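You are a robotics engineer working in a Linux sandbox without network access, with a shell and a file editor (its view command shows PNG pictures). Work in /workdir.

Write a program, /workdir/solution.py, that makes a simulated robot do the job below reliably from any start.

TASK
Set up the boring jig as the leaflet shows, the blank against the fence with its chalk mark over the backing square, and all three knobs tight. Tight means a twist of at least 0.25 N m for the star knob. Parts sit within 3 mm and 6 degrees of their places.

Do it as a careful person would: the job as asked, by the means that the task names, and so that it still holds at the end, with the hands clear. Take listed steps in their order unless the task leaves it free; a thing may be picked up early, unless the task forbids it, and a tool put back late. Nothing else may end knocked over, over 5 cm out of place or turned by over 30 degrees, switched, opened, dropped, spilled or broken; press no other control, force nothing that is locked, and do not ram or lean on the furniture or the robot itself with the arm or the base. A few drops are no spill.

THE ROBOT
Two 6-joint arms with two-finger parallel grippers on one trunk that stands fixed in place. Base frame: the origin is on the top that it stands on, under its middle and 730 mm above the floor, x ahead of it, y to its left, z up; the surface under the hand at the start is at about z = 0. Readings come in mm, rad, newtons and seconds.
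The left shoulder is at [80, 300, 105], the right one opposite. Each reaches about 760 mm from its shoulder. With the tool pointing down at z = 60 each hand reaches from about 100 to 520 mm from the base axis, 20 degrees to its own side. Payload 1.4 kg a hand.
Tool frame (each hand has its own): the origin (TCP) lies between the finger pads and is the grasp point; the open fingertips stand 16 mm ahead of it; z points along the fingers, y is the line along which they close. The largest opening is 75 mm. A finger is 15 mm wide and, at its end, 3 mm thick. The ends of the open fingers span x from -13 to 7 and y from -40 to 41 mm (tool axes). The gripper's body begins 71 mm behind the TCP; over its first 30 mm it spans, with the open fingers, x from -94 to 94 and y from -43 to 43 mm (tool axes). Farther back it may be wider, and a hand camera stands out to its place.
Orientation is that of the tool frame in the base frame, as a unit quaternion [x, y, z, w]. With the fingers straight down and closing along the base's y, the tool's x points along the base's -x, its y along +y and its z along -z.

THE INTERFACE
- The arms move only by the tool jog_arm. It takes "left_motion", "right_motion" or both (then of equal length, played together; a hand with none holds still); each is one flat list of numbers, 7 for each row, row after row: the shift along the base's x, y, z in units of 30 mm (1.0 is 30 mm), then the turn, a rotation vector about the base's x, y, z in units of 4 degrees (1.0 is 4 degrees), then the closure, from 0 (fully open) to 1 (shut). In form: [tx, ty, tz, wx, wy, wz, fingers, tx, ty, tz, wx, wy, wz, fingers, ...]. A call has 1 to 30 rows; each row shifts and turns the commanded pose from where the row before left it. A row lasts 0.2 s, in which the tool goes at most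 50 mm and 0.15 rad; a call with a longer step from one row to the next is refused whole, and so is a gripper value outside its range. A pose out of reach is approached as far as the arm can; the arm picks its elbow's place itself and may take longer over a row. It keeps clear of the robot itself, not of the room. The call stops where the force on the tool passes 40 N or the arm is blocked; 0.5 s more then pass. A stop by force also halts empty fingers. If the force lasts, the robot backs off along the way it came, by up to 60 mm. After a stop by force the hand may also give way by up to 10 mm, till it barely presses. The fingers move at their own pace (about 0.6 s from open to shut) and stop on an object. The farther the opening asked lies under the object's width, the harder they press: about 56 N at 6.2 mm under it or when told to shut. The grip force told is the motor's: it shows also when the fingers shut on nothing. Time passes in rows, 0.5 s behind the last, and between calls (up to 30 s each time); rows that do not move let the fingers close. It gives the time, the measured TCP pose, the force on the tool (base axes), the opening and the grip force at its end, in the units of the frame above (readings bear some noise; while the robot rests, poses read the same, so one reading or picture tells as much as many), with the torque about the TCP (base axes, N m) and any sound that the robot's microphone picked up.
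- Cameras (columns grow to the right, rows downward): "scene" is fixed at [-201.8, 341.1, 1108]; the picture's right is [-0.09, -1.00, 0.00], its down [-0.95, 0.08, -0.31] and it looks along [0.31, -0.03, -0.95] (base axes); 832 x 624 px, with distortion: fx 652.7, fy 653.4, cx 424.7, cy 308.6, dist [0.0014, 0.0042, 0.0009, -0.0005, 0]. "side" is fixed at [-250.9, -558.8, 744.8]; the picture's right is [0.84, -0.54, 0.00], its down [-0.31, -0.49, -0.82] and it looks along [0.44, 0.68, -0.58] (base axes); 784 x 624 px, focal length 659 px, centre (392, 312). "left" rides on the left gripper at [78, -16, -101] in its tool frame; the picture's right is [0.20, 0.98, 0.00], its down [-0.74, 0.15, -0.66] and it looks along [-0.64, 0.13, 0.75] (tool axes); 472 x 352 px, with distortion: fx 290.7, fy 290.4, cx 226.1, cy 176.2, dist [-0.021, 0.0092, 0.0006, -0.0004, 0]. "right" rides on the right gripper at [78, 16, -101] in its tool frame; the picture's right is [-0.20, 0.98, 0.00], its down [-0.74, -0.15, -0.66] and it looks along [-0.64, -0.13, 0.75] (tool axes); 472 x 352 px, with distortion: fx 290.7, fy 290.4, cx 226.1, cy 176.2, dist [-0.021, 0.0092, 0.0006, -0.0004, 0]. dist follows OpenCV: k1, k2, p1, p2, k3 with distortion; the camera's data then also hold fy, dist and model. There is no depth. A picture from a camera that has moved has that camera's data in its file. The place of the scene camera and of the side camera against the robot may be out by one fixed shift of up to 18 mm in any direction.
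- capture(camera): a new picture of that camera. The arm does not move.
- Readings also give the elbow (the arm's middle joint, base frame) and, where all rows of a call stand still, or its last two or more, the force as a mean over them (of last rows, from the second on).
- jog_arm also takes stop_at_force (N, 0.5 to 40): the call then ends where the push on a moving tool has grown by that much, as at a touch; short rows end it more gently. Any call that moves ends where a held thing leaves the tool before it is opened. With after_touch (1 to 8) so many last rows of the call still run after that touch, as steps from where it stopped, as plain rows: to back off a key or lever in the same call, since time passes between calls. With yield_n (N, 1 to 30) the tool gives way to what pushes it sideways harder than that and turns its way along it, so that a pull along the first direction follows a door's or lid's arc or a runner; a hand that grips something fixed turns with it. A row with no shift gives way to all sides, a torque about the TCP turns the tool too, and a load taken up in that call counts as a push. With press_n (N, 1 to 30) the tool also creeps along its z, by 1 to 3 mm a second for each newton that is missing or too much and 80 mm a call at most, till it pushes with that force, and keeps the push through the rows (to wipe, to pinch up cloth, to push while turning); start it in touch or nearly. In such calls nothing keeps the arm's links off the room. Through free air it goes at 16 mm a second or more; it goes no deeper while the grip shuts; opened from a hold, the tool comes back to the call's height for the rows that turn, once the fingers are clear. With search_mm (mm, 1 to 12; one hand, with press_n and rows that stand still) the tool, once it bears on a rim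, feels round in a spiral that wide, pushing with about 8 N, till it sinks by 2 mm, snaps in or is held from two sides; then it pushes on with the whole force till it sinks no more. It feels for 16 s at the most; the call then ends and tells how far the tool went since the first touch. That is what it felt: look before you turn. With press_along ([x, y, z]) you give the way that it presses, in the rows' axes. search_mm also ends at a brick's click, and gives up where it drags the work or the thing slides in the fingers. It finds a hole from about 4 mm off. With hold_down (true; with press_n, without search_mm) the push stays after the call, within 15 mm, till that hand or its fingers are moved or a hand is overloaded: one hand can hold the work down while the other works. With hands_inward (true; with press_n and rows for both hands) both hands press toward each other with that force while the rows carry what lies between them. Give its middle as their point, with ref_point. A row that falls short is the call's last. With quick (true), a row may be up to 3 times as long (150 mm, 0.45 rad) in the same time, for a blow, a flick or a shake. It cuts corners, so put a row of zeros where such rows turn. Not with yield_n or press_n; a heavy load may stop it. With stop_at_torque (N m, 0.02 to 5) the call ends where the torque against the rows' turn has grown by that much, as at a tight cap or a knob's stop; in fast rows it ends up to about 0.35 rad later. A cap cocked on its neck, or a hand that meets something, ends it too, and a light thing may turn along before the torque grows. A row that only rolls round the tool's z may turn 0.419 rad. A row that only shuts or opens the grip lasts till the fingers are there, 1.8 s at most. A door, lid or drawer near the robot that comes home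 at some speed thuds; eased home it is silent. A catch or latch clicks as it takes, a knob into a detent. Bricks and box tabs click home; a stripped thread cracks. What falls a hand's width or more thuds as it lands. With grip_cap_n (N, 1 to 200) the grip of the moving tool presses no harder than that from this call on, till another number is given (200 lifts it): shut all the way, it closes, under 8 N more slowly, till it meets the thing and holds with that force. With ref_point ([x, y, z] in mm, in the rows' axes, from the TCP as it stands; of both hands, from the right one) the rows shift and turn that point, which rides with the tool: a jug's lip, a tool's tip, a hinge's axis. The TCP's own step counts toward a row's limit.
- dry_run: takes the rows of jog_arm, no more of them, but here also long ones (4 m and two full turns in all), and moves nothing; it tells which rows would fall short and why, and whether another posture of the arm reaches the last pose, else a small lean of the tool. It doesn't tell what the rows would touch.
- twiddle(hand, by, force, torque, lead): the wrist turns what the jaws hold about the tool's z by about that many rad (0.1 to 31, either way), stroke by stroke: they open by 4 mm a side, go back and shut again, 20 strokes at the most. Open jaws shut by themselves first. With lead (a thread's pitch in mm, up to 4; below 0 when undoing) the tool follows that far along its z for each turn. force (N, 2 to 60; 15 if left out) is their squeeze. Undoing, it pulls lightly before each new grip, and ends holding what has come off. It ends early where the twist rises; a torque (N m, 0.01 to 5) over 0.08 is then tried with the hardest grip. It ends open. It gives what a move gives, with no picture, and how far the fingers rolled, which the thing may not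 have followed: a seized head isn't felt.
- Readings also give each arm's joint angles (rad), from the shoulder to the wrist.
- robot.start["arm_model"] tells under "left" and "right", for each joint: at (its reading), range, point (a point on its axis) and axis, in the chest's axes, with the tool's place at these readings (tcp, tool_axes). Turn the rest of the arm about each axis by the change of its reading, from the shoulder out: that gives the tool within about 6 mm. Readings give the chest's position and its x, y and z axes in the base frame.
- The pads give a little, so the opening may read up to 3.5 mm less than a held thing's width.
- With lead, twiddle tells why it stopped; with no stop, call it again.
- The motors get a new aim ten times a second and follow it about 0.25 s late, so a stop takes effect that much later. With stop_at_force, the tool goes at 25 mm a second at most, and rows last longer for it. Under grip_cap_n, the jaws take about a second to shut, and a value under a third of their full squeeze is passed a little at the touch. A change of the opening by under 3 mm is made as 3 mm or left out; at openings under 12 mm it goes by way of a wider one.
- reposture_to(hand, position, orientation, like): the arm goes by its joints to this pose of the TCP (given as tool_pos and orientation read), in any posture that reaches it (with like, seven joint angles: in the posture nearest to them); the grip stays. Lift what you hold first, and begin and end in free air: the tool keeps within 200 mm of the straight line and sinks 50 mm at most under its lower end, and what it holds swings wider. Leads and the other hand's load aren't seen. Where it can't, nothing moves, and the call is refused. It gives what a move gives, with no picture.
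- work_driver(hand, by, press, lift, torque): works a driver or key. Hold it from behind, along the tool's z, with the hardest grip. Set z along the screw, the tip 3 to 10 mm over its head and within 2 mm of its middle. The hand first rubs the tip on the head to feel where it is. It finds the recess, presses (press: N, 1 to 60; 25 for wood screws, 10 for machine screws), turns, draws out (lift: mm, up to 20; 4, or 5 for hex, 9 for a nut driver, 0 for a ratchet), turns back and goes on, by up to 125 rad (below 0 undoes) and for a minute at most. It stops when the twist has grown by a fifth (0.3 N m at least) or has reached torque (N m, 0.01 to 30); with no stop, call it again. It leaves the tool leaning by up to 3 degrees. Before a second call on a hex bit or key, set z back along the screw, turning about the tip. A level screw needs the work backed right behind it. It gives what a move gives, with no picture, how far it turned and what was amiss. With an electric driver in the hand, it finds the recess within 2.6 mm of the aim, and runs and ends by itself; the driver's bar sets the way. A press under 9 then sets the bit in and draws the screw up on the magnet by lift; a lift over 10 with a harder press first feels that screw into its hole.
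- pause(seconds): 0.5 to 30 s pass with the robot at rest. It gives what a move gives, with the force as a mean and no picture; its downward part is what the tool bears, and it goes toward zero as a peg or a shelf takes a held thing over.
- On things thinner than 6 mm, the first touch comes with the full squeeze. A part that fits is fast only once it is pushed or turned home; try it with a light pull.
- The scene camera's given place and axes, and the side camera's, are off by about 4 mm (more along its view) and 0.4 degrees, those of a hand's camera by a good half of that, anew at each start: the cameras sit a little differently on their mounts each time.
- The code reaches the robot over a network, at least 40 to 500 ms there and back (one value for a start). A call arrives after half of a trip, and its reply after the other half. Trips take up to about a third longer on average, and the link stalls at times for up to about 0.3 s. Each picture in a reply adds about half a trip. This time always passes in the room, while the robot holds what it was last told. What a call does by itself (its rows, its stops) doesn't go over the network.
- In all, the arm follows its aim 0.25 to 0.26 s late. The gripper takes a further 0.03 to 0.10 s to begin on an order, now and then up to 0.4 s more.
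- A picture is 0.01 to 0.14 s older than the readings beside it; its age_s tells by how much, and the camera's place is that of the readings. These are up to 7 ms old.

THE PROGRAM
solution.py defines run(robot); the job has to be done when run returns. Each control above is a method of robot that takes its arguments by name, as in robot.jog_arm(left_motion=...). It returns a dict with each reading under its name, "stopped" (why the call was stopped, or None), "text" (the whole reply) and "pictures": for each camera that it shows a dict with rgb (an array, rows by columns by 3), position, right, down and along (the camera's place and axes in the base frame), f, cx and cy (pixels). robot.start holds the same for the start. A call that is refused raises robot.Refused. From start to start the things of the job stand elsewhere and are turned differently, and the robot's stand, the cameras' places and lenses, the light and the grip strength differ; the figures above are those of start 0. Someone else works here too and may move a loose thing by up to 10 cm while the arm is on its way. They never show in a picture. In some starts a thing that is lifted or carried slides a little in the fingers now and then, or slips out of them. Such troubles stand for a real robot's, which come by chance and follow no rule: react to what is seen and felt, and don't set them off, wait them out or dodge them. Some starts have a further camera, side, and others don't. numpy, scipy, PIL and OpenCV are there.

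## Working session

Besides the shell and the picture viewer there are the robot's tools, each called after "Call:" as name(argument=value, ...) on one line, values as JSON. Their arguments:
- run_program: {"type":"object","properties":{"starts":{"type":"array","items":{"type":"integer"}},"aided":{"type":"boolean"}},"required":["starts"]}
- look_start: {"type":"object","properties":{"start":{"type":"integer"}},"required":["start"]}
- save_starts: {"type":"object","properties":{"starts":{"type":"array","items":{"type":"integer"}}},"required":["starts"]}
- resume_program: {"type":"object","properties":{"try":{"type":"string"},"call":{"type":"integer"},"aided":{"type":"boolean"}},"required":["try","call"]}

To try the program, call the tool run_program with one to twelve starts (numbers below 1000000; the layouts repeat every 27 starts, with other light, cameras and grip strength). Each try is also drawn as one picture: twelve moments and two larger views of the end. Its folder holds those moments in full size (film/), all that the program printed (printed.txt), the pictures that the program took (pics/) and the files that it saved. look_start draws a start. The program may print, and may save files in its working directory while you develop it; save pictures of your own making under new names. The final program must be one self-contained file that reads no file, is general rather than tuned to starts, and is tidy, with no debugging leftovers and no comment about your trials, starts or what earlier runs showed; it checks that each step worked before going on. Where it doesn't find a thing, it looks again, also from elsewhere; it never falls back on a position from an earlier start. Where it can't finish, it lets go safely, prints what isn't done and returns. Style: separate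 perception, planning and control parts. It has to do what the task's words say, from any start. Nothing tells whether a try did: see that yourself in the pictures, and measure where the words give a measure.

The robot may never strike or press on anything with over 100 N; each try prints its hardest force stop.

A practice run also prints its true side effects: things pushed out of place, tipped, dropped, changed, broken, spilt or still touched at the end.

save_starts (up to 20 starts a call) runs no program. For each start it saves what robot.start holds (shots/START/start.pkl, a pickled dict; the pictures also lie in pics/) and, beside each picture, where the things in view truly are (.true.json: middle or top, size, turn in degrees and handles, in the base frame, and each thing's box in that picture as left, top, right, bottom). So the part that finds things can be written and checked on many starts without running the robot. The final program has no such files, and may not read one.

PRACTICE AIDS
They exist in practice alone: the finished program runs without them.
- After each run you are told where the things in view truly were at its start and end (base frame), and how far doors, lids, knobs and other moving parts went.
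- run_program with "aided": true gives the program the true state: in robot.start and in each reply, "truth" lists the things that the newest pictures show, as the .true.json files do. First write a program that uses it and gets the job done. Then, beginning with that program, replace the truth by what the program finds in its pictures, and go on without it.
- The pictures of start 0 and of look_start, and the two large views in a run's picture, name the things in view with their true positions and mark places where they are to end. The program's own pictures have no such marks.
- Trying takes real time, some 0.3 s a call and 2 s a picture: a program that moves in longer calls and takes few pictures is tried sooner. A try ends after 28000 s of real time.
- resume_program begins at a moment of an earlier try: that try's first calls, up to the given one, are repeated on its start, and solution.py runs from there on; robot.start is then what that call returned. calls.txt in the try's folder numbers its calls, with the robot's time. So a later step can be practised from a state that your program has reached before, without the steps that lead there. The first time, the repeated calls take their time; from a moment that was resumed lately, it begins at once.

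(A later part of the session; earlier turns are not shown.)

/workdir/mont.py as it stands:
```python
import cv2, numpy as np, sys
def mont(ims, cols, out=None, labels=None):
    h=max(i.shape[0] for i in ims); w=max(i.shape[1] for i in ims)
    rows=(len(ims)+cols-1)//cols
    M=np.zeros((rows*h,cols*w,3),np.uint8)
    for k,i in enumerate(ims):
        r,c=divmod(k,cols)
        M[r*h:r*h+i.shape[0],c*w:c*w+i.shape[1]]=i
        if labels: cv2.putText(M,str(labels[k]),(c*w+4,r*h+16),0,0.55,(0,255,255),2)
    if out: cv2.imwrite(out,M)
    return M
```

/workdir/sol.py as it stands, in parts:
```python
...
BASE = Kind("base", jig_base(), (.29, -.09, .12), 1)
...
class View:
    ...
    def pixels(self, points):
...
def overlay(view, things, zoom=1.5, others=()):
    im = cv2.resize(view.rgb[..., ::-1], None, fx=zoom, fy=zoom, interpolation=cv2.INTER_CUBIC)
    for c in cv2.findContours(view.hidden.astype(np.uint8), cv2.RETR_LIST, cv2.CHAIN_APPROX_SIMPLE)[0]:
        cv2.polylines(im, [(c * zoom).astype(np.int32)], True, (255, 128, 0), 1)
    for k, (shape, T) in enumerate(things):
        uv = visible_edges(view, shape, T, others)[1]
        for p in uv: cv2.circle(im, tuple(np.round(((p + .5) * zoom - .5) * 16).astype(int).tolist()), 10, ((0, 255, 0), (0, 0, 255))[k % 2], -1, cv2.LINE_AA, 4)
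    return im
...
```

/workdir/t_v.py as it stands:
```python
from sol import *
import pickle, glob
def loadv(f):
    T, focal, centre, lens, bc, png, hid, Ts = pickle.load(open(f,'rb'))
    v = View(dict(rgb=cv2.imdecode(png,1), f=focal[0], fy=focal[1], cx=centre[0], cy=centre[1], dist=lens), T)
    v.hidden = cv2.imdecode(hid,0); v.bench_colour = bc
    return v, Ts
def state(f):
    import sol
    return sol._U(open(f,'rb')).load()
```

Call:
run_program(starts=[24,12,3,1,8,9,11,25])

```text
start 24: the program ran to its end; ended at 1055 s after 490 calls; force stops 0; side effects: none; picture: runs/022_start24/film.png
truly, at the start (base frame, mm): backing square middle [60.0, 129.0, 6.0], turned 26.0 degrees; beech fence middle [420.0, 370.0, 15.0], turned -94.0 degrees; washer middle [371.0, 671.0, 25.0], turned -107.0 degrees; stop pin middle [102.0, 486.0, 18.0], turned -144.0 degrees; washer middle [323.0, 686.0, 25.0], turned -107.0 degrees; stop pin middle [15.0, 573.0, 18.0], turned 12.0 degrees; opener blank middle [360.0, 50.0, 11.0], turned -30.0 degrees; heel block middle [419.0, 155.0, 13.0], turned 101.0 degrees; clamp bar middle [262.0, 166.0, 7.0], turned -92.0 degrees; star knob middle [437.0, 694.0, 14.0], turned 164.0 degrees; star knob middle [435.0, 615.0, 27.0], turned 93.0 degrees; star knob middle [310.0, 595.0, 27.0], turned 177.0 degrees; cross screw middle [463.0, -298.0, 24.0], turned -90.0 degrees; cross screw middle [463.0, -342.0, 24.0], turned -90.0 degrees; screw block middle [463.0, -320.0, 11.0], turned -90.0 degrees; jig base middle [278.0, 350.0, 41.0], turned -90.0 degrees
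truly, at the end (base frame, mm): backing square middle [288.0, 384.0, 32.0], turned -180.0 degrees; beech fence middle [332.0, 354.0, 53.0], turned -90.0 degrees; washer middle [332.0, 469.0, 69.0], turned -120.0 degrees; stop pin middle [102.0, 486.0, 18.0], turned -144.0 degrees; washer middle [332.0, 239.0, 69.0], turned 179.0 degrees; stop pin middle [15.0, 573.0, 18.0], turned 12.0 degrees; opener blank middle [360.0, 50.0, 11.0], turned -30.0 degrees; heel block middle [419.0, 155.0, 13.0], turned 101.0 degrees; clamp bar middle [262.0, 166.0, 7.0], turned -92.0 degrees; star knob middle [437.0, 694.0, 14.0], turned 164.0 degrees; star knob middle [331.0, 469.0, 83.0], turned -73.0 degrees; star knob middle [333.0, 239.0, 83.0], turned -14.0 degrees; cross screw middle [463.0, -298.0, 24.0], turned -90.0 degrees; cross screw middle [463.0, -342.0, 24.0], turned -90.0 degrees; screw block middle [463.0, -320.0, 11.0], turned -90.0 degrees; jig base middle [279.0, 354.0, 41.0], turned -90.0 degrees

start 12: the program ran to its end; ended at 1175 s after 502 calls; force stops 0; side effects: none; picture: runs/022_start12/film.png
truly, at the start (base frame, mm): backing square middle [104.0, 86.0, 6.0], turned 21.0 degrees; beech fence middle [423.0, 250.0, 15.0], turned -90.0 degrees; washer middle [335.0, 527.0, 25.0], turned -90.0 degrees; stop pin middle [481.0, 288.0, 18.0], turned 86.0 degrees; washer middle [285.0, 527.0, 25.0], turned -90.0 degrees; stop pin middle [281.0, 604.0, 18.0], turned 111.0 degrees; opener blank middle [174.0, -65.0, 11.0], turned -14.0 degrees; heel block middle [366.0, -25.0, 13.0], turned -144.0 degrees; clamp bar middle [313.0, -133.0, 7.0], turned -100.0 degrees; star knob middle [484.0, 522.0, 12.0], turned 124.0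 degrees; star knob middle [464.0, 446.0, 12.0], turned -141.0 degrees; star knob middle [289.0, 468.0, 27.0], turned -113.0 degrees; cross screwdriver middle [338.0, -225.0, 15.0], turned 0.0 degrees; stop holder middle [208.0, 485.0, 10.0], turned -90.0 degrees; screw block middle [463.0, -420.0, 11.0], turned -90.0 degrees; cast opener middle [258.0, -315.0, 17.0], turned 0.0 degrees
truly, at the end (base frame, mm): backing square middle [288.0, 282.0, 32.0], turned -180.0 degrees; beech fence middle [332.0, 253.0, 53.0], turned -90.0 degrees; washer middle [331.0, 367.0, 69.0], turned -117.0 degrees; stop pin middle [481.0, 288.0, 18.0], turned 86.0 degrees; washer middle [332.0, 138.0, 69.0], turned -167.0 degrees; stop pin middle [281.0, 604.0, 18.0], turned 111.0 degrees; opener blank middle [174.0, -65.0, 11.0], turned -14.0 degrees; heel block middle [366.0, -25.0, 13.0], turned -144.0 degrees; clamp bar middle [313.0, -133.0, 7.0], turned -100.0 degrees; star knob middle [331.0, 367.0, 83.0], turned 108.0 degrees; star knob middle [332.0, 137.0, 83.0], turned -15.0 degrees; star knob middle [289.0, 468.0, 27.0], turned -113.0 degrees; cross screwdriver middle [338.0, -225.0, 15.0], turned 0.0 degrees; jig base middle [278.0, 252.0, 41.0], turned -90.0 degrees; screw block middle [463.0, -420.0, 11.0], turned -90.0 degrees; cast opener middle [258.0, -315.0, 17.0], turned 0.0 degrees

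start 3: the program ran to its end; ended at 926 s after 452 calls; force stops 0; side effects: none; picture: runs/022_start3/film.png
truly, at the start (base frame, mm): backing square middle [228.0, 183.0, 6.0], turned 49.0 degrees; beech fence middle [439.0, 396.0, 15.0], turned -88.0 degrees; washer middle [333.0, 726.0, 25.0], turned -92.0 degrees; stop pin middle [146.0, 607.0, 18.0], turned 28.0 degrees; washer middle [283.0, 728.0, 25.0], turned -92.0 degrees; stop pin middle [107.0, 726.0, 18.0], turned 156.0 degrees; opener blank middle [239.0, 77.0, 11.0], turned -168.0 degrees; heel block middle [116.0, 525.0, 13.0], turned -15.0 degrees; clamp bar middle [474.0, 186.0, 7.0], turned -171.0 degrees; star knob middle [424.0, 777.0, 12.0], turned -156.0 degrees; star knob middle [468.0, 673.0, 12.0], turned -65.0 degrees; star knob middle [336.0, 681.0, 27.0], turned 178.0 degrees; cross screw middle [463.0, -242.0, 24.0], turned -90.0 degrees; thumb nut middle [463.0, -353.0, 23.0], turned -90.0 degrees; oak backboard middle [318.0, -350.0, 41.0], turned -90.0 degrees; screw block middle [463.0, -220.0, 11.0], turned -90.0 degrees
truly, at the end (base frame, mm): backing square middle [287.0, 480.0, 32.0], turned 90.0 degrees; beech fence middle [331.0, 451.0, 53.0], turned -90.0 degrees; washer middle [333.0, 726.0, 25.0], turned -92.0 degrees; stop pin middle [287.0, 370.0, 40.0], turned -34.0 degrees; washer middle [283.0, 728.0, 25.0], turned -92.0 degrees; stop pin middle [287.0, 521.0, 40.0], turned 110.0 degrees; opener blank middle [288.0, 445.0, 49.0], turned -90.0 degrees; heel block middle [208.0, 416.0, 47.0], turned -90.0 degrees; clamp bar middle [242.0, 416.0, 67.0], turned -90.0 degrees; star knob middle [424.0, 777.0, 12.0], turned -156.0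 degrees; star knob middle [242.0, 416.0, 86.0], turned 90.0 degrees; star knob middle [336.0, 681.0, 27.0], turned 178.0 degrees; jig base middle [277.0, 450.0, 41.0], turned -90.0 degrees; cross screw middle [463.0, -242.0, 24.0], turned -90.0 degrees; thumb nut middle [463.0, -353.0, 23.0], turned -90.0 degrees; oak backboard middle [318.0, -350.0, 41.0], turned -90.0 degrees

start 1: the program ran to its end; ended at 769 s after 324 calls; force stops 0; side effects: none; picture: runs/022_start1/film.png
truly, at the start (base frame, mm): backing square middle [277.0, -305.0, 6.0], turned -44.0 degrees; beech fence middle [431.0, -70.0, 15.0], turned -94.0 degrees; washer middle [343.0, 238.0, 25.0], turned -99.0 degrees; stop pin middle [18.0, 91.0, 18.0], turned 26.0 degrees; washer middle [293.0, 246.0, 25.0], turned -99.0 degrees; stop pin middle [119.0, 66.0, 18.0], turned -4.0 degrees; opener blank middle [280.0, -423.0, 11.0], turned 127.0 degrees; heel block middle [14.0, -101.0, 13.0], turned 135.0 degrees; clamp bar middle [403.0, -302.0, 7.0], turned 81.0 degrees; star knob middle [485.0, 201.0, 12.0], turned 155.0 degrees; star knob middle [405.0, 144.0, 27.0], turned 163.0 degrees; star knob middle [328.0, 161.0, 27.0], turned 35.0 degrees; knob board middle [345.0, 205.0, 14.0], turned -99.0 degrees; stop holder middle [208.0, 185.0, 10.0], turned -90.0 degrees; cross screwdriver middle [338.0, -525.0, 15.0], turned 0.0 degrees; jig leaflet middle [612.0, -109.0, 133.0], turned -93.0 degrees
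truly, at the end (base frame, mm): backing square middle [277.0, -305.0, 6.0], turned -44.0 degrees; beech fence middle [332.0, -50.0, 53.0], turned -90.0 degrees; washer middle [332.0, -164.0, 69.0], turned -144.0 degrees; stop pin middle [18.0, 91.0, 18.0], turned 26.0 degrees; washer middle [333.0, 66.0, 69.0], turned -128.0 degrees; stop pin middle [119.0, 66.0, 18.0], turned -4.0 degrees; opener blank middle [280.0, -423.0, 11.0], turned 127.0 degrees; heel block middle [14.0, -101.0, 13.0], turned 135.0 degrees; clamp bar middle [403.0, -302.0, 7.0], turned 81.0 degrees; star knob middle [332.0, 66.0, 83.0], turned -15.0 degrees; star knob middle [405.0, 144.0, 27.0], turned 163.0 degrees; star knob middle [332.0, -164.0, 83.0], turned 149.0 degrees; jig base middle [279.0, -49.0, 41.0], turned -90.0 degrees; knob board middle [345.0, 205.0, 14.0], turned -99.0 degrees; stop holder middle [208.0, 185.0, 10.0], turned -90.0 degrees; jig leaflet middle [612.0, -109.0, 133.0], turned -93.0 degrees

start 8: the program ran to its end; ended at 1595 s after 833 calls; force stops 0; side effects: none; picture: runs/022_start8/film.png
truly, at the start (base frame, mm): backing square middle [210.0, -255.0, 6.0], turned -68.0 degrees; beech fence middle [457.0, -110.0, 15.0], turned -92.0 degrees; washer middle [319.0, 227.0, 25.0], turned -82.0 degrees; stop pin middle [141.0, 56.0, 18.0], turned -75.0 degrees; washer middle [269.0, 220.0, 25.0], turned -82.0 degrees; stop pin middle [140.0, -3.0, 18.0], turned -118.0 degrees; opener blank middle [215.0, -388.0, 11.0], turned 124.0 degrees; heel block middle [371.0, -330.0, 13.0], turned -137.0 degrees; clamp bar middle [85.0, -84.0, 7.0], turned 140.0 degrees; star knob middle [466.0, 238.0, 12.0], turned -60.0 degrees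; star knob middle [467.0, 159.0, 12.0], turned -47.0 degrees; star knob middle [328.0, 163.0, 27.0], turned -82.0 degrees; knob board middle [331.0, 196.0, 14.0], turned -82.0 degrees; stop holder middle [208.0, 185.0, 10.0], turned -90.0 degrees; jig leaflet middle [602.0, -151.0, 133.0], turned -91.0 degrees; cross screwdriver middle [338.0, -525.0, 15.0], turned 0.0 degrees
truly, at the end (base frame, mm): backing square middle [289.0, -22.0, 32.0], turned -90.0 degrees; beech fence middle [332.0, -53.0, 53.0], turned -90.0 degrees; washer middle [319.0, 227.0, 25.0], turned -82.0 degrees; stop pin middle [288.0, 18.0, 40.0], turned -45.0 degrees; washer middle [269.0, 220.0, 25.0], turned -82.0 degrees; stop pin middle [288.0, -133.0, 40.0], turned -101.0 degrees; opener blank middle [226.0, -395.0, 11.0], turned 124.0 degrees; heel block middle [354.0, -324.0, 13.0], turned -137.0 degrees; clamp bar middle [244.0, -88.0, 45.0], turned 90.0 degrees; star knob middle [244.0, -87.0, 86.0], turned 141.0 degrees; star knob middle [467.0, 159.0, 12.0], turned -47.0 degrees; star knob middle [328.0, 163.0, 27.0], turned -82.0 degrees; jig base middle [279.0, -52.0, 41.0], turned -90.0 degrees; cross screwdriver middle [338.0, -525.0, 15.0], turned 0.0 degrees; cast opener middle [258.0, -615.0, 17.0], turned 0.0 degrees; stop holder middle [208.0, 185.0, 10.0], turned -90.0 degrees

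start 9: the program ran to its end; ended at 945 s after 470 calls; force stops 0; side effects: jig base was pushed out of place; jig knob0 is still touched; picture: runs/022_start9/film.png
truly, at the start (base frame, mm): backing square middle [7.0, -146.0, 6.0], turned -93.0 degrees; beech fence middle [430.0, -70.0, 15.0], turned -98.0 degrees; washer middle [348.0, 235.0, 25.0], turned -94.0 degrees; stop pin middle [517.0, 251.0, 18.0], turned -57.0 degrees; washer middle [298.0, 239.0, 25.0], turned -94.0 degrees; stop pin middle [358.0, 341.0, 18.0], turned -14.0 degrees; opener blank middle [309.0, -308.0, 11.0], turned 16.0 degrees; heel block middle [81.0, -56.0, 13.0], turned 171.0 degrees; clamp bar middle [260.0, -425.0, 7.0], turned 47.0 degrees; star knob middle [422.0, 230.0, 27.0], turned 101.0 degrees; star knob middle [444.0, 158.0, 14.0], turned 66.0 degrees; star knob middle [302.0, 165.0, 27.0], turned 22.0 degrees; knob board middle [354.0, 203.0, 14.0], turned -94.0 degrees; stop holder middle [208.0, 185.0, 10.0], turned -90.0 degrees; cross screwdriver middle [338.0, -525.0, 15.0], turned 0.0 degrees; jig base middle [278.0, -50.0, 41.0], turned -90.0 degrees
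truly, at the end (base frame, mm): backing square middle [7.0, -146.0, 6.0], turned -93.0 degrees; beech fence middle [479.0, 195.0, 53.0], turned -76.0 degrees; washer middle [342.0, 412.0, 25.0], turned -79.0 degrees; stop pin middle [420.0, 254.0, 40.0], turned -88.0 degrees; washer middle [294.0, 400.0, 25.0], turned -77.0 degrees; stop pin middle [456.0, 107.0, 40.0], turned -70.0 degrees; opener blank middle [438.0, 180.0, 49.0], turned -76.0 degrees; heel block middle [81.0, -56.0, 13.0], turned 171.0 degrees; clamp bar middle [401.0, 141.0, 64.0], turned 122.0 degrees; star knob middle [401.0, 141.0, 93.0], turned 101.0 degrees; star knob middle [526.0, 240.0, 12.0], turned -26.0 degrees; star knob middle [319.0, 334.0, 27.0], turned 40.0 degrees; jig base middle [427.0, 183.0, 41.0], turned -76.0 degrees; stop holder middle [208.0, 185.0, 10.0], turned -90.0 degrees; cross screwdriver middle [338.0, -525.0, 15.0], turned 0.0 degrees; cast opener middle [258.0, -615.0, 17.0], turned 0.0 degrees
f.go(arm, arm.joints_for(above))
    ~~~~~~~^^^^^^^^^^^^^^^^^^^^^^^^^^^^
  File "solution.py", line 1801, in go
    arm.travel(path)
    ~~~~~~~~~~^^^^^^
  File "solution.py", line 1718, in travel
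    raise Trouble("the arm was stopped on its way")
<run_path>.Trouble: the arm was stopped on its way

start 11: the program ran to its end; ended at 792 s after 365 calls; force stops 0; side effects: none; picture: runs/022_start11/film.png
truly, at the start (base frame, mm): backing square middle [-4.0, 179.0, 6.0], turned -77.0 degrees; beech fence middle [373.0, 218.0, 15.0], turned -94.0 degrees; washer middle [268.0, 605.0, 25.0], turned -89.0 degrees; stop pin middle [131.0, 633.0, 18.0], turned 12.0 degrees; washer middle [218.0, 604.0, 25.0], turned -89.0 degrees; stop pin middle [314.0, 692.0, 18.0], turned -42.0 degrees; opener blank middle [201.0, 49.0, 11.0], turned -80.0 degrees; heel block middle [145.0, -98.0, 13.0], turned 156.0 degrees; clamp bar middle [109.0, 10.0, 7.0], turned 158.0 degrees; star knob middle [429.0, 588.0, 12.0], turned 89.0 degrees; star knob middle [419.0, 504.0, 12.0], turned -180.0 degrees; star knob middle [269.0, 541.0, 27.0], turned -89.0 degrees; cross screw middle [413.0, -348.0, 24.0], turned -90.0 degrees; screw block middle [413.0, -370.0, 11.0], turned -90.0 degrees; cross screw middle [413.0, -392.0, 24.0], turned -90.0 degrees; jig leaflet middle [571.0, 290.0, 133.0], turned -94.0 degrees
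truly, at the end (base frame, mm): backing square middle [-4.0, 179.0, 6.0], turned -77.0 degrees; beech fence middle [292.0, 300.0, 53.0], turned -89.0 degrees; washer middle [268.0, 605.0, 25.0], turned -89.0 degrees; stop pin middle [131.0, 633.0, 18.0], turned 12.0 degrees; washer middle [218.0, 604.0, 25.0], turned -89.0 degrees; stop pin middle [247.0, 370.0, 40.0], turned -71.0 degrees; opener blank middle [202.0, 55.0, 11.0], turned -79.0 degrees; heel block middle [170.0, 263.0, 47.0], turned 92.0 degrees; clamp bar middle [109.0, 10.0, 7.0], turned 158.0 degrees; star knob middle [429.0, 588.0, 12.0], turned 89.0 degrees; star knob middle [419.0, 504.0, 12.0], turned -180.0 degrees; star knob middle [204.0, 264.0, 86.0], turned 82.0 degrees; jig base middle [238.0, 299.0, 41.0], turned -89.0 degrees; oak backboard middle [268.0, -500.0, 41.0], turned -90.0 degrees; thumb nut middle [413.0, -503.0, 23.0], turned -90.0 degrees; cast opener middle [208.0, -265.0, 17.0], turned 0.0 degrees

start 25: the program ran to its end; ended at 827 s after 320 calls; force stops 0; side effects: none; picture: runs/022_start25/film.png
truly, at the start (base frame, mm): backing square middle [97.0, 35.0, 6.0], turned 11.0 degrees; beech fence middle [447.0, 199.0, 15.0], turned 97.0 degrees; washer middle [350.0, 488.0, 25.0], turned -88.0 degrees; stop pin middle [128.0, 196.0, 18.0], turned 179.0 degrees; washer middle [300.0, 487.0, 25.0], turned -88.0 degrees; stop pin middle [133.0, 367.0, 18.0], turned 75.0 degrees; opener blank middle [196.0, -97.0, 11.0], turned 14.0 degrees; heel block middle [464.0, 5.0, 13.0], turned 158.0 degrees; clamp bar middle [389.0, -18.0, 7.0], turned -167.0 degrees; star knob middle [369.0, 549.0, 12.0], turned -139.0 degrees; star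 knob middle [494.0, 448.0, 12.0], turned -162.0 degrees; star knob middle [352.0, 424.0, 27.0], turned -88.0 degrees; cross screwdriver middle [338.0, -275.0, 15.0], turned 0.0 degrees; cast opener middle [258.0, -365.0, 17.0], turned 0.0 degrees; cross screw middle [463.0, -448.0, 24.0], turned -90.0 degrees; screw block middle [463.0, -470.0, 11.0], turned -90.0 degrees
truly, at the end (base frame, mm): backing square middle [97.0, 35.0, 6.0], turned 11.0 degrees; beech fence middle [332.0, 201.0, 53.0], turned 90.0 degrees; washer middle [331.0, 315.0, 69.0], turned -117.0 degrees; stop pin middle [128.0, 196.0, 18.0], turned 179.0 degrees; washer middle [332.0, 85.0, 69.0], turned -163.0 degrees; stop pin middle [133.0, 367.0, 18.0], turned 75.0 degrees; opener blank middle [196.0, -97.0, 11.0], turned 14.0 degrees; heel block middle [464.0, 5.0, 13.0], turned 158.0 degrees; clamp bar middle [389.0, -18.0, 7.0], turned -167.0 degrees; star knob middle [332.0, 315.0, 83.0], turned 45.0 degrees; star knob middle [332.0, 85.0, 83.0], turned -26.0 degrees; star knob middle [352.0, 424.0, 27.0], turned -88.0 degrees; jig base middle [279.0, 200.0, 41.0], turned -90.0 degrees; cast opener middle [258.0, -365.0, 17.0], turned 0.0 degrees; oak backboard middle [318.0, -600.0, 41.0], turned -90.0 degrees; jig leaflet middle [617.0, 151.0, 133.0], turned -94.0 degrees
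```

```bash
cd /workdir; for s in 1 25 11; do echo == $s; sed -n '/STEP backing/,/STEP fence/p' runs/022_start$s/log.txt | grep -v 'travel\|settle' | cut -c1-170 | head -16; done; for s in 24 12 3 1 8 9 11 25; do echo == $s; grep 'STEP\|TROUBLE' runs/022_start$s/log.txt | sed 's/STEP //; s/TROUBLE/!!/' | cut -c1-70 | tr '\n' ';'; echo; done
```

```text
== 1
23/67 STEP backing square
41/125 mount 0.86 [-1.12  0.12  0.87  0.21 -0.1  -0.14]
41/125   calibration view 0 0.8 361 [277.09 -47.8   38.94   0.68   0.67 -89.83]
41/125 calibrate 1 0.1 [ 0.65 -0.01  0.14  0.42  0.62  0.19] [0.   0.   5.99 6.  ] [0.03 0.   0.  ] [ 0.07  0.21 -0.09 -0.47  0.41  0.25]
41/125   calibration view 1 0.76 373 [274.32 -48.86  37.87   0.01   0.07 -89.53]
41/125 calibrate 2 0.44 [ 0.63  0.14 -0.06  0.47  0.6   0.1 ] [ 0.28 -0.06  6.15  5.99] [ 0.05 -0.01  0.01] [-0.22 -0.39 -0.19 -1.47  0.38  0.06]
41/125   calibration view 2 0.78 456 [273.13 -47.81  38.97  -0.1    0.09 -89.45]
41/125 calibrate 3 2.6 [ 0.38  0.03  0.11  0.42  0.56 -0.19] [2.57 0.31 5.31 5.82] [0.01 0.   0.  ] [-0.94 -0.62  1.63 -2.43  1.51  1.7 ]
41/125   calibration view 3 0.69 489 [274.71 -47.4   37.82   0.23  -0.11 -89.74]
41/125 calibrate 4 5.06 [ 0.48  0.2   0.61 -0.28  0.45 -0.13] [ 1.8  -0.14  6.36  5.77] [ 0.12 -0.02  0.  ] [-0.88 -0.29 -0.4  -2.54 -0.22  2.68]
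41/125   calibration view 4 0.24 485 [295.58 -53.01  40.34   0.2   -0.24 -93.23]
41/125   calibration view 5 0.82 609 [273.58 -47.96  39.14   0.21   0.11 -89.55]
41/125 calibrate 5 8.09 [0.68 0.16 0.2  0.21 0.48 0.04] [3.06 0.72 7.23 5.52] [ 0.06 -0.01 -0.  ] [-0.34  0.08 -0.37 -1.16 -0.88  0.73]
41/125   calibration view 6 0.78 420 [273.43 -49.02  38.29  -0.12   0.28 -89.17]
41/125 calibrate 6 9.52 [0.65 0.12 0.32 0.12 0.51 0.04] [2.92 0.41 7.45 5.14] [0.04 0.02 0.  ] [-0.46  0.06 -0.33 -1.42 -0.61  1.03]
41/125   calibration view 7 0.73 712 [274.15 -48.48  38.7    0.     0.21 -89.1 ]
== 25
23/70 STEP backing square
25/97   examine backing square [0.93 0.55 0.83] [ 0.9   0.17  0.02  0.01 -0.03 -0.03]
26/97     dry run every row is in reach
26/97  plan left 24 3.62 65 True 12.0 [-30.  10.  -6.]
28/104   refine backing square 0.18 187 [-2.09  0.    0.02 -0.01 -0.02  1.64]
28/104   examine backing square [0.48 0.36 0.51] [-4.23  0.91 -0.02 -0.02  0.06 -0.58]
28/104   examine backing square [0.59 0.35 0.69 0.48 0.36 0.51] [-17.14  -1.51  -0.02  -0.05   0.02  -0.19]
28/104 TROUBLE the backing square is not where it was
31/115   search []
33/123   examine backing square [0.91 0.53 0.83] [ 1.28  0.21  0.03 -0.03 -0.05 -0.75]
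34/123     dry run every row is in reach
35/123     dry run every row is in reach
35/123  plan left 24 3.44 65 True 12.0 [-30.  10.  -6.]
38/132   refine backing square 0.17 187 [ 1.45  0.28  0.01 -0.   -0.01  0.27]
38/132   examine backing square [0.53 0.39 0.52] [-6.03  0.58 -0.03  0.01  0.06 -0.59]
38/132   examine backing square [0.53 0.31 0.7  0.53 0.39 0.52] [-19.26  -1.83  -0.03  -0.03   0.03  -0.39]
== 11
22/61 STEP backing square
25/90   examine backing square [0.86 0.5  0.86] [-1.44 -1.28  0.04 -0.03  0.05  0.23]
26/90     dry run left hand would fall short: row 3, 4, 5, 6, 7, 8 (row 3: the arm would meet the robot's bo
27/90     dry run every row is in reach
27/90  plan left 0 1.15 65 True 12.0 [-30.  10.  -6.]
29/92   refine backing square 0.33 190 [ 0.43 -0.72  0.06 -0.03  0.04  0.45]
29/92   examine backing square [0.57 0.33 0.81] [ 0.41 -0.67  0.01 -0.01 -0.02  0.38]
29/92   examine backing square [0.57 0.33 0.81 0.2  0.16 0.49] [ 0.41 -0.67  0.01 -0.01 -0.02  0.38]
29/92 TROUBLE the backing square is not where it was
32/103   search []
35/114   examine backing square [0.8  0.47 0.86] [-2.1   0.24  0.05 -0.01  0.06  0.54]
36/114     dry run left hand would fall short: row 3, 4, 5, 6, 7, 8 (row 3: the arm would meet the robot's bo
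37/114     dry run every row is in reach
37/114  plan left 0 1.15 65 True 12.0 [-30.  10.  -6.]
39/117   refine backing square 0.35 189 [ 0.34 -0.46  0.06 -0.02  0.05  0.18]
39/117   examine backing square [0.6  0.35 0.81] [ 0.32 -0.44  0.   -0.   -0.03  0.14]
== 24
21/66 backing square;48/138 fence;74/189 left washer;100/246 right washer;125/298 left star knob;228/496 !! the star knob does not go into its place;236/511 !! the star knob does not go into its place;245/532 !! the fingers met something beside the star knob;409/840 right star knob;411/845 !! the star knob is not under the hand;
== 12
22/68 backing square;27/98 !! the backing square is not under the hand;54/150 fence;85/217 left washer;110/269 right washer;136/326 left star knob;247/554 !! the star knob does not go into its place;256/574 !! the star knob does not go into its place;400/918 right star knob;
== 3
22/62 backing square;47/127 fence;77/180 left stop pin;118/254 right stop pin;146/303 heel block;190/375 blank;224/436 clamp bar;252/486 clamp star knob;264/511 !! the fingers did not close on the star knob;274/547 !! the fingers met something beside the star knob;285/573 !! the fingers met something beside the star knob;
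== 1
23/67 backing square;45/137 !! the backing square is not where it was;51/153 !! the backing square is not where it was;57/168 !! the backing square is not where it was;63/183 !! the backing square is not where it was;63/183 fence;89/232 left washer;114/277 right washer;138/320 left star knob;216/515 right star knob;
== 8
24/77 backing square;44/144 !! the backing square is not where it was;71/196 fence;99/244 left stop pin;129/301 right stop pin;160/361 heel block;268/549 !! the heel block does not go into its place;276/563 !! the heel block does not go into its place;388/756 !! the heel block does not go into its place;396/771 !! the heel block does not go into its place;498/945 !! the heel block does not go into its place;506/959 !! the heel block does not go into its place;614/1143 !! the heel block does not go into its place;622/1158 !! the heel block does not go into its place;622/1158 blank;635/1182 !! the place of the blank does not show clearly;643/1197 !! the place of the blank does not show clearly;657/1224 !! the place of the blank does not show clearly;665/1239 !! the place of the blank does not show clearly;679/1265 !! the place of the blank does not show clearly;687/1280 !! the place of the blank does not show clearly;701/1306 !! the place of the blank does not show clearly;709/1322 !! the place of the blank does not show clearly;709/1322 clamp bar;737/1367 clamp star knob;
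== 9
23/77 backing square;77/182 !! the backing square is not where it was;115/229 !! the backing square is not where it was;154/275 !! the backing square is not where it was;192/322 !! the backing square is not where it was;192/322 fence;218/380 left stop pin;223/396 !! the stop pin is not under the hand;255/464 right stop pin;281/522 heel block;289/543 !! the heel block is not under the hand;295/552 !! the heel block is not under the hand;301/560 !! the heel block is not under the hand;307/569 !! the heel block is not under the hand;307/569 blank;376/731 !! the blank does not go into its place;386/753 !! the blank does not go into its place;420/832 clamp bar;444/880 clamp star knob;469/940 !! the wrist has no room to turn the star knob;470/945 !! the arm was stopped on its way;
== 11
22/61 backing square;29/92 !! the backing square is not where it was;39/117 !! the backing square is not where it was;49/142 !! the backing square is not where it was;59/166 !! the backing square is not where it was;59/166 fence;87/220 left stop pin;117/276 right stop pin;121/287 !! the stop pin is not where it was;127/306 !! the stop pin is not under the hand;131/316 !! the stop pin is not under the hand;135/327 !! the stop pin is not under the hand;135/327 heel block;184/415 blank;195/435 !! the place of the blank does not show clearly;204/452 !! the place of the blank does not show clearly;215/471 !! the place of the blank does not show clearly;222/483 !! the place of the blank does not show clearly;233/501 !! the place of the blank does not show clearly;241/516 !! the place of the blank does not show clearly;253/536 !! the place of the blank does not show clearly;260/548 !! the place of the blank does not show clearly;260/548 clamp bar;262/555 !! no grasp reaches the clamp bar;264/558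 !! no grasp reaches the clamp bar;266/561 !! no grasp reaches the clamp bar;268/564 !! no grasp reaches the clamp bar;268/564 clamp star knob;
== 25
23/70 backing square;28/104 !! the backing square is not where it was;38/132 !! the backing square is not where it was;47/158 !! the backing square is not where it was;55/185 !! the backing square is not where it was;55/185 fence;83/240 left washer;114/304 right washer;140/357 left star knob;235/614 right star knob;
```

```bash
cd /workdir; cat > t_o.py <<'E'
from t_v import *
import glob,sys
from mont import mont
# t_o.py Z w h cols KIND run:call[:du:dv] ... -> zoomed overlay crops round the first thing
Z=float(sys.argv[1]); w=int(sys.argv[2]); h=int(sys.argv[3]); cols=int(sys.argv[4]); ims=[]; lab=[]
import sol
for a in sys.argv[6:]:
    r,c,*o=a.split(':')
    for k in c.split(','):
        f=glob.glob('runs/%s/v_%04d*'%(r,int(k)))[0]; v,Ts=loadv(f)
        uv=v.pixels(Ts[0][None,:3,3])[0]+([float(x) for x in o] or 0)
        x0,y0=int(np.clip(uv[0]-w/2,0,472-w)),int(np.clip(uv[1]-h/2,0,352-h))
        v.rgb=(np.sqrt(v.rgb/255)*255).astype(np.uint8) if os.environ.get('G') else v.rgb
        K=getattr(sol,sys.argv[5])
        th=[(K.shape,Ts[0])]+([(BASE.shape if ('sight' in f or 'lost' in f) else K.shape,Ts[1])] if len(Ts)==2 else [])
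        ims.append(overlay(v,th,Z)[int(y0*Z):int(y0*Z)+int(h*Z),int(x0*Z):int(x0*Z)+int(w*Z)]); lab.append(r[4:]+' '+f.split('/v_')[1][:-4])
mont(ims,cols,'v/a.png',lab)
E
python3 t_o.py 2.6 200 170 3 SQUARE 022_start25:25,28 022_start11:25,29 022_start1:45 022_start9:77; sed -n '/^4[2-5]\//p' runs/022_start1/log.txt | grep -v travel | cut -c1-150; grep 'refine backing\|examine backing' runs/021_start{25,11,1,9}/log.txt | cut -c6-140
```

```text
43/132   examine backing square [0.78 0.45 0.85] [-1.47 -0.48 -0.02  0.05 -0.    0.72]
43/132   examine clamp bar [1.37 0.8  0.88 1.37 0.8  0.88] [-0.19 -0.47 -1.67  0.01 -0.05 -0.22]
43/132   examine blank [] 
43/132  plan right 0 1.09 65 True 12.0 [-30.  10.  -6.]
45/137   refine backing square 0.37 189 [-0.12  0.37 -0.04  0.04 -0.02  0.7 ]
45/137   examine backing square [0.56 0.32 0.77] [-0.01  0.59 -0.03  0.   -0.02  0.33]
45/137   examine backing square [0.56 0.32 0.77 0.54 0.31 0.7 ] [-0.01  0.59 -0.03  0.   -0.02  0.33]
45/137 TROUBLE the backing square is not where it was
021_start25/log.txt:25/92   examine backing square [1.04 0.61 0.82] [ 0.56 -0.38  1.84  0.03  0.    0.07]
021_start25/log.txt:29/100   refine backing square 0.56 174 [-0.89  0.73  1.45 -0.21  0.21 -0.43]
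021_start25/log.txt:54/145   refine backing square 0.69 136 [-0.63  0.44  0.39 -0.85 -0.04  0.25]
021_start25/log.txt:54/145   refine backing square 0.73 134 [-0.32 -0.19 -0.02 -1.26 -0.63  1.  ]
021_start11/log.txt:25/85   examine backing square [0.97 0.57 0.85] [-0.41 -0.45  1.75 -0.02  0.04  0.24]
021_start11/log.txt:29/88   refine backing square 0.64 190 [ 0.4  -0.45  0.46 -0.05  0.17  0.23]
021_start11/log.txt:50/122   refine backing square 0.56 136 [-0.6   0.68  0.06 -0.12  0.05  0.  ]
021_start11/log.txt:50/122   refine backing square 0.76 135 [-0.58  0.24  0.52 -2.44  0.21  0.06]
021_start1/log.txt:43/128   examine backing square [0.96 0.56 0.87] [-1.01  0.66 -2.05  0.07 -0.01  0.48]
021_start1/log.txt:45/133   refine backing square 0.48 189 [ 0.23 -0.64 -0.06 -0.06  0.02 -0.5 ]
021_start1/log.txt:64/163   refine backing square 0.57 136 [-0.66 -0.7   0.19  0.18  0.   -0.02]
021_start1/log.txt:64/163   refine backing square 0.77 135 [-0.69 -0.35  0.69  2.21  0.2   0.02]
021_start9/log.txt:44/150   examine backing square [1.06 0.62 0.84] [ 0.9   3.98  2.6  -0.   -0.06  0.35]
021_start9/log.txt:56/157   refine backing square 0.52 190 [ 1.43 -0.29  0.83  0.16 -0.2  -0.09]
021_start9/log.txt:77/198   refine backing square 0.51 136 [-0.36 -0.74  0.81  0.93 -0.03 -0.  ]
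021_start9/log.txt:77/198   refine backing square 0.71 137 [-0.53 -1.29  1.65  1.09  0.07  0.14]
```

View /workdir/v/a.png

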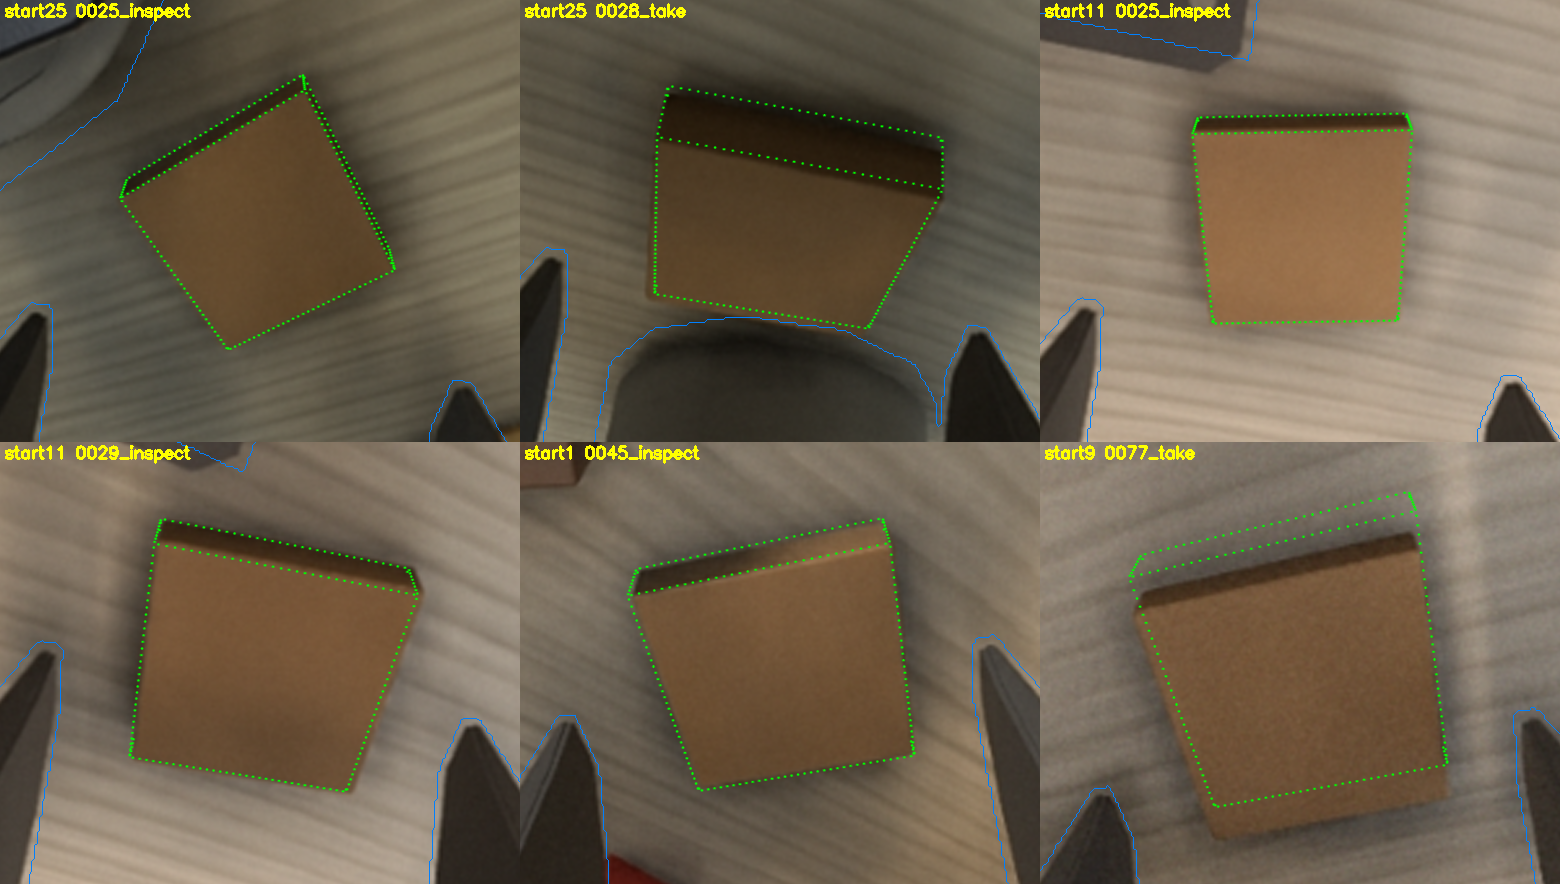

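```bash
cd /workdir; f() { awk -F/ -v a=$2 -v b=$3 '$1+0>=a && $1+0<=b' runs/$1/log.txt | grep -v 'travel\|settle' | cut -c1-${4:-150}; }; declare -f f > fn.sh; f 022_start9 220 223; f 022_start9 283 295; f 022_start11 119 127;  G=1 python3 t_o.py 3 130 120 4 PIN 022_start9:220,223 022_start11:119,121,127,131 ; cp v/a.png v/b.png;  python3 t_o.py 3 130 120 4 HEEL 022_start9:286,289,292,295; python3 -c "
import cv2,numpy as np
a,b=cv2.imread('v/b.png'),cv2.imread('v/a.png'); cv2.imwrite('v/a.png',np.vstack([a,b]))"; ls runs/022_start9/o_02[289]* runs/022_start11/o_01[123]*
```

```text
220/385   examine stop pin [0.83 0.49 0.75 0.56 0.33 0.78] [-1.95 -2.35 -0.01 -0.01 -0.03 -0.  ]
220/385  plan left 0 0.16 35 True 14.0 [-70.7  10.    4. ]
223/396   refine stop pin 0.24 113 [ 1.3   3.74 -0.02 -0.04 -0.03  2.22]
223/396   examine stop pin [0.76 0.49 0.6  0.38 0.24 0.62] [ 1.04  4.26 -0.   -0.02  0.05 -0.  ]
223/396 TROUBLE the stop pin is not under the hand
285/538   examine heel block [0.92 0.54 0.76] [0.67 2.98 0.03 0.01 0.05 0.37]
286/538     dry run left hand would fall short: row 4, 5, 6, 7, 8, 9 (row 4: the arm would meet the other arm;
287/538     dry run left hand would fall short: row 4, 5, 6, 7, 8, 9 (row 4: the arm would meet the other arm;
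287/538  plan right -24 3.13 39 True 4.0 [ 35. -69.   9.]
289/543   refine heel block 0.37 173 [-2.84  1.17  0.01 -0.08 -0.06  1.08]
289/543   examine heel block [0.95 0.55 0.84] [-3.57 -3.18 -0.   -0.01 -0.08  1.41]
289/543 TROUBLE the heel block is not under the hand
291/547   examine heel block [0.88 0.51 0.77] [ 3.68  2.95  0.    0.01  0.06 -1.56]
292/547     dry run left hand would fall short: row 4, 5, 6, 7, 8, 9 (row 4: the arm would meet the other arm;
293/547     dry run left hand would fall short: row 4, 5, 6, 7, 8, 9 (row 4: the arm would meet the other arm;
293/547  plan right -24 3.11 39 True 4.0 [ 35. -69.   9.]
295/552   refine heel block 0.37 173 [-2.84  1.55  0.01 -0.08 -0.04  2.18]
295/552   examine heel block [0.84 0.49 0.84] [-3.37 -2.77 -0.01 -0.05 -0.06  1.19]
295/552 TROUBLE the heel block is not under the hand
119/281   examine stop pin [0.77 0.45 0.77 0.44 0.25 0.72] [-1.33  3.23 -0.01  0.04  0.04  0.  ]
119/281  plan left 0 0.26 35 True 14.0 [80.7 10.   4. ]
121/287   refine stop pin 0.15 115 [ 2.85 -1.05  0.   -0.01  0.   -0.42]
121/287   examine stop pin [0.69 0.4  0.79 0.33 0.2  0.64] [ 4.98 -3.33  0.01 -0.04 -0.06 -0.  ]
121/287   examine stop pin [0.69 0.4  0.79 0.4  0.24 0.64] [ 4.98 -3.33  0.01 -0.04 -0.06 -0.  ]
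121/287 TROUBLE the stop pin is not where it was
123/294   search []
125/299   examine stop pin [0.79 0.46 0.78 0.51 0.3  0.73] [-0.98  3.17 -0.01  0.02  0.04  0.  ]
125/299  plan left 0 0.26 35 True 14.0 [80.7 10.   4. ]
127/306   refine stop pin 0.14 114 [ 1.89 -0.59  0.   -0.01  0.01 -0.93]
127/306   examine stop pin [0.75 0.44 0.78 0.34 0.21 0.63] [ 4.18 -3.16  0.02  0.01 -0.05 -0.  ]
127/306   examine pin holder [1.25 0.73 0.69 1.02 0.6  0.67] [ 1.4  -0.58  1.44  0.01 -0.06 -0.51]
127/306 TROUBLE the stop pin is not under the hand
runs/022_start11/o_0117_check.jpg
runs/022_start11/o_0119_inspect.jpg
runs/022_start11/o_0121_inspect.jpg
runs/022_start11/o_0121_take.jpg
runs/022_start11/o_0123_search.jpg
runs/022_start11/o_0125_inspect.jpg
runs/022_start11/o_0127_inspect.jpg
runs/022_start11/o_0127_take.jpg
runs/022_start11/o_0129_inspect.jpg
runs/022_start11/o_0131_inspect.jpg
runs/022_start11/o_0131_take.jpg
runs/022_start11/o_0133_inspect.jpg
runs/022_start11/o_0135_inspect.jpg
runs/022_start11/o_0135_take.jpg
runs/022_start11/o_0139_inspect.jpg
runs/022_start9/o_0220_inspect.jpg
runs/022_start9/o_0223_inspect.jpg
runs/022_start9/o_0223_take.jpg
runs/022_start9/o_0225_inspect.jpg
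runs/022_start9/o_0227_take.jpg
runs/022_start9/o_0281_check.jpg
runs/022_start9/o_0285_inspect.jpg
runs/022_start9/o_0289_inspect.jpg
runs/022_start9/o_0289_take.jpg
runs/022_start9/o_0291_inspect.jpg
runs/022_start9/o_0295_inspect.jpg
runs/022_start9/o_0295_take.jpg
runs/022_start9/o_0297_inspect.jpgTraceback (most recent call last):
  File "/workdir/t_o.py", line 10, in <module>
    f=glob.glob('runs/%s/v_%04d*'%(r,int(k)))[0]; v,Ts=loadv(f)
      ~~~~~~~~~~~~~~~~~~~~~~~~~~~~~~~~~~~~~~~^^^
IndexError: list index out of range
```

```bash
cd /workdir; sed -i "s|f=glob.glob('runs/%s/v_%04d\*'%(r,int(k)))\[0\]|f=sorted(glob.glob('runs/%s/v_%04d*'%(r,int(k))))[0]|" t_o.py; python3 t_o.py 3 130 120 4 HEEL 022_start9:285,289 022_start8:162,164; python3 -c "
import cv2,numpy as np
a,b=cv2.imread('v/b.png'),cv2.imread('v/a.png'); cv2.imwrite('v/a.png',np.vstack([a,b]))"; ls runs/022_start8/o_01[6789]*; . fn.sh; f 022_start8 160 215
```

```text
runs/022_start8/o_0160_check.jpg
runs/022_start8/o_0162_inspect.jpg
runs/022_start8/o_0164_take.jpg
runs/022_start8/o_0172_sight.jpg
runs/022_start8/o_0177_sight.jpg
runs/022_start8/o_0192_sight.jpg
runs/022_start8/o_0197_sight.jpg
160/361   base True 0.62 400 [-0.33 -0.03 -0.16 -0.07 -0.    0.63]
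160/361   refine stop pin 0.38 105 [ 0.03  0.75 -0.07  0.04 -0.03  1.16]
160/361   refine stop pin 0.58 69 [-1.08  3.74 -7.48  2.91 -4.69 -3.2 ]
160/361 STEP heel block
162/368   examine heel block [0.85 0.5  0.77] [-3.25  1.58 -0.03 -0.01 -0.02 -0.58]
162/368  plan right 0 0.06 51 True 4.0 [ 35. -69.   9.]
164/372   refine heel block 0.49 173 [-0.22  1.41 -0.04  0.03  0.02  1.29]
167/378     at grasp [ 1.08  0.39 -1.08] [0.1 0.8 0.9]
168/380     at grasp [-0.51  0.14 -0.15] [-2.5  0.1 -1. ]
169/381     gripped 35.1 36 55.3
172/387   base True 0.53 626 [ 0.68  1.02  0.45 -0.07 -0.67  0.53]
172/387   in hand 0.57 87 [-0.38 -0.07 -0.1 ] [ 0.08  0.48 -0.12]
172/387   or slid 0.66 87 [-3.11 -0.05  4.56] [ 0.11  2.05 -0.14]
174/392     gauge -1.8 [-1.1  -0.09  5.8 ] [-0.8 -1.5  5. ]
177/395   base True 0.49 619 [ 0.26  0.04 -0.28 -0.13 -0.86  0.51]
178/398     peck (0, 0) [0.44 1.46 0.73] [0.8 0.9 5.2]
182/405     peck (0, 0) [-0.3   1.49  0.69] [1.6 1.4 5.1]
186/412     peck (0.9, 0) [1.53 1.05 1.04] [0.  1.1 3.7]
189/417     peck (-0.9, 0) [-0.87  0.66  0.81] [ 0.2 -0.5  4. ]
192/420   base True 0.46 628 [-0.1   0.22  0.34 -0.06 -0.67  0.51]
192/420   in hand 0.58 86 [0.31 0.06 0.04] [ 0.06  0.72 -0.01]
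192/420   or slid 0.61 86 [ 0.53  0.12 -0.33] [ 0.1   0.76 -0.06]
194/425     gauge -0.04 [-0.88  1.91  4.05] [0.7 1.6 3.8]
197/428   base True 0.46 639 [-6.93 -1.01  0.36  0.13  0.01  0.51]
199/433     peck (0, 0) [ 0.03  1.58 -0.69] [1.7 0.4 0.9]
203/440     peck (0, 0.9) [-0.73  1.96 -0.84] [2.6 3.3 2.1]
206/445     peck (0, -0.9) [ 0.21  0.27 -0.95] [-0.5 -2.   1.9]
209/450     peck (1.7, 0) [ 1.76  1.71 -1.09] [0.4 0.8 3.5]
213/457     peck (-1.7, 0) [-1.92  1.32 -1.08] [0.8 1.2 3.3]
```

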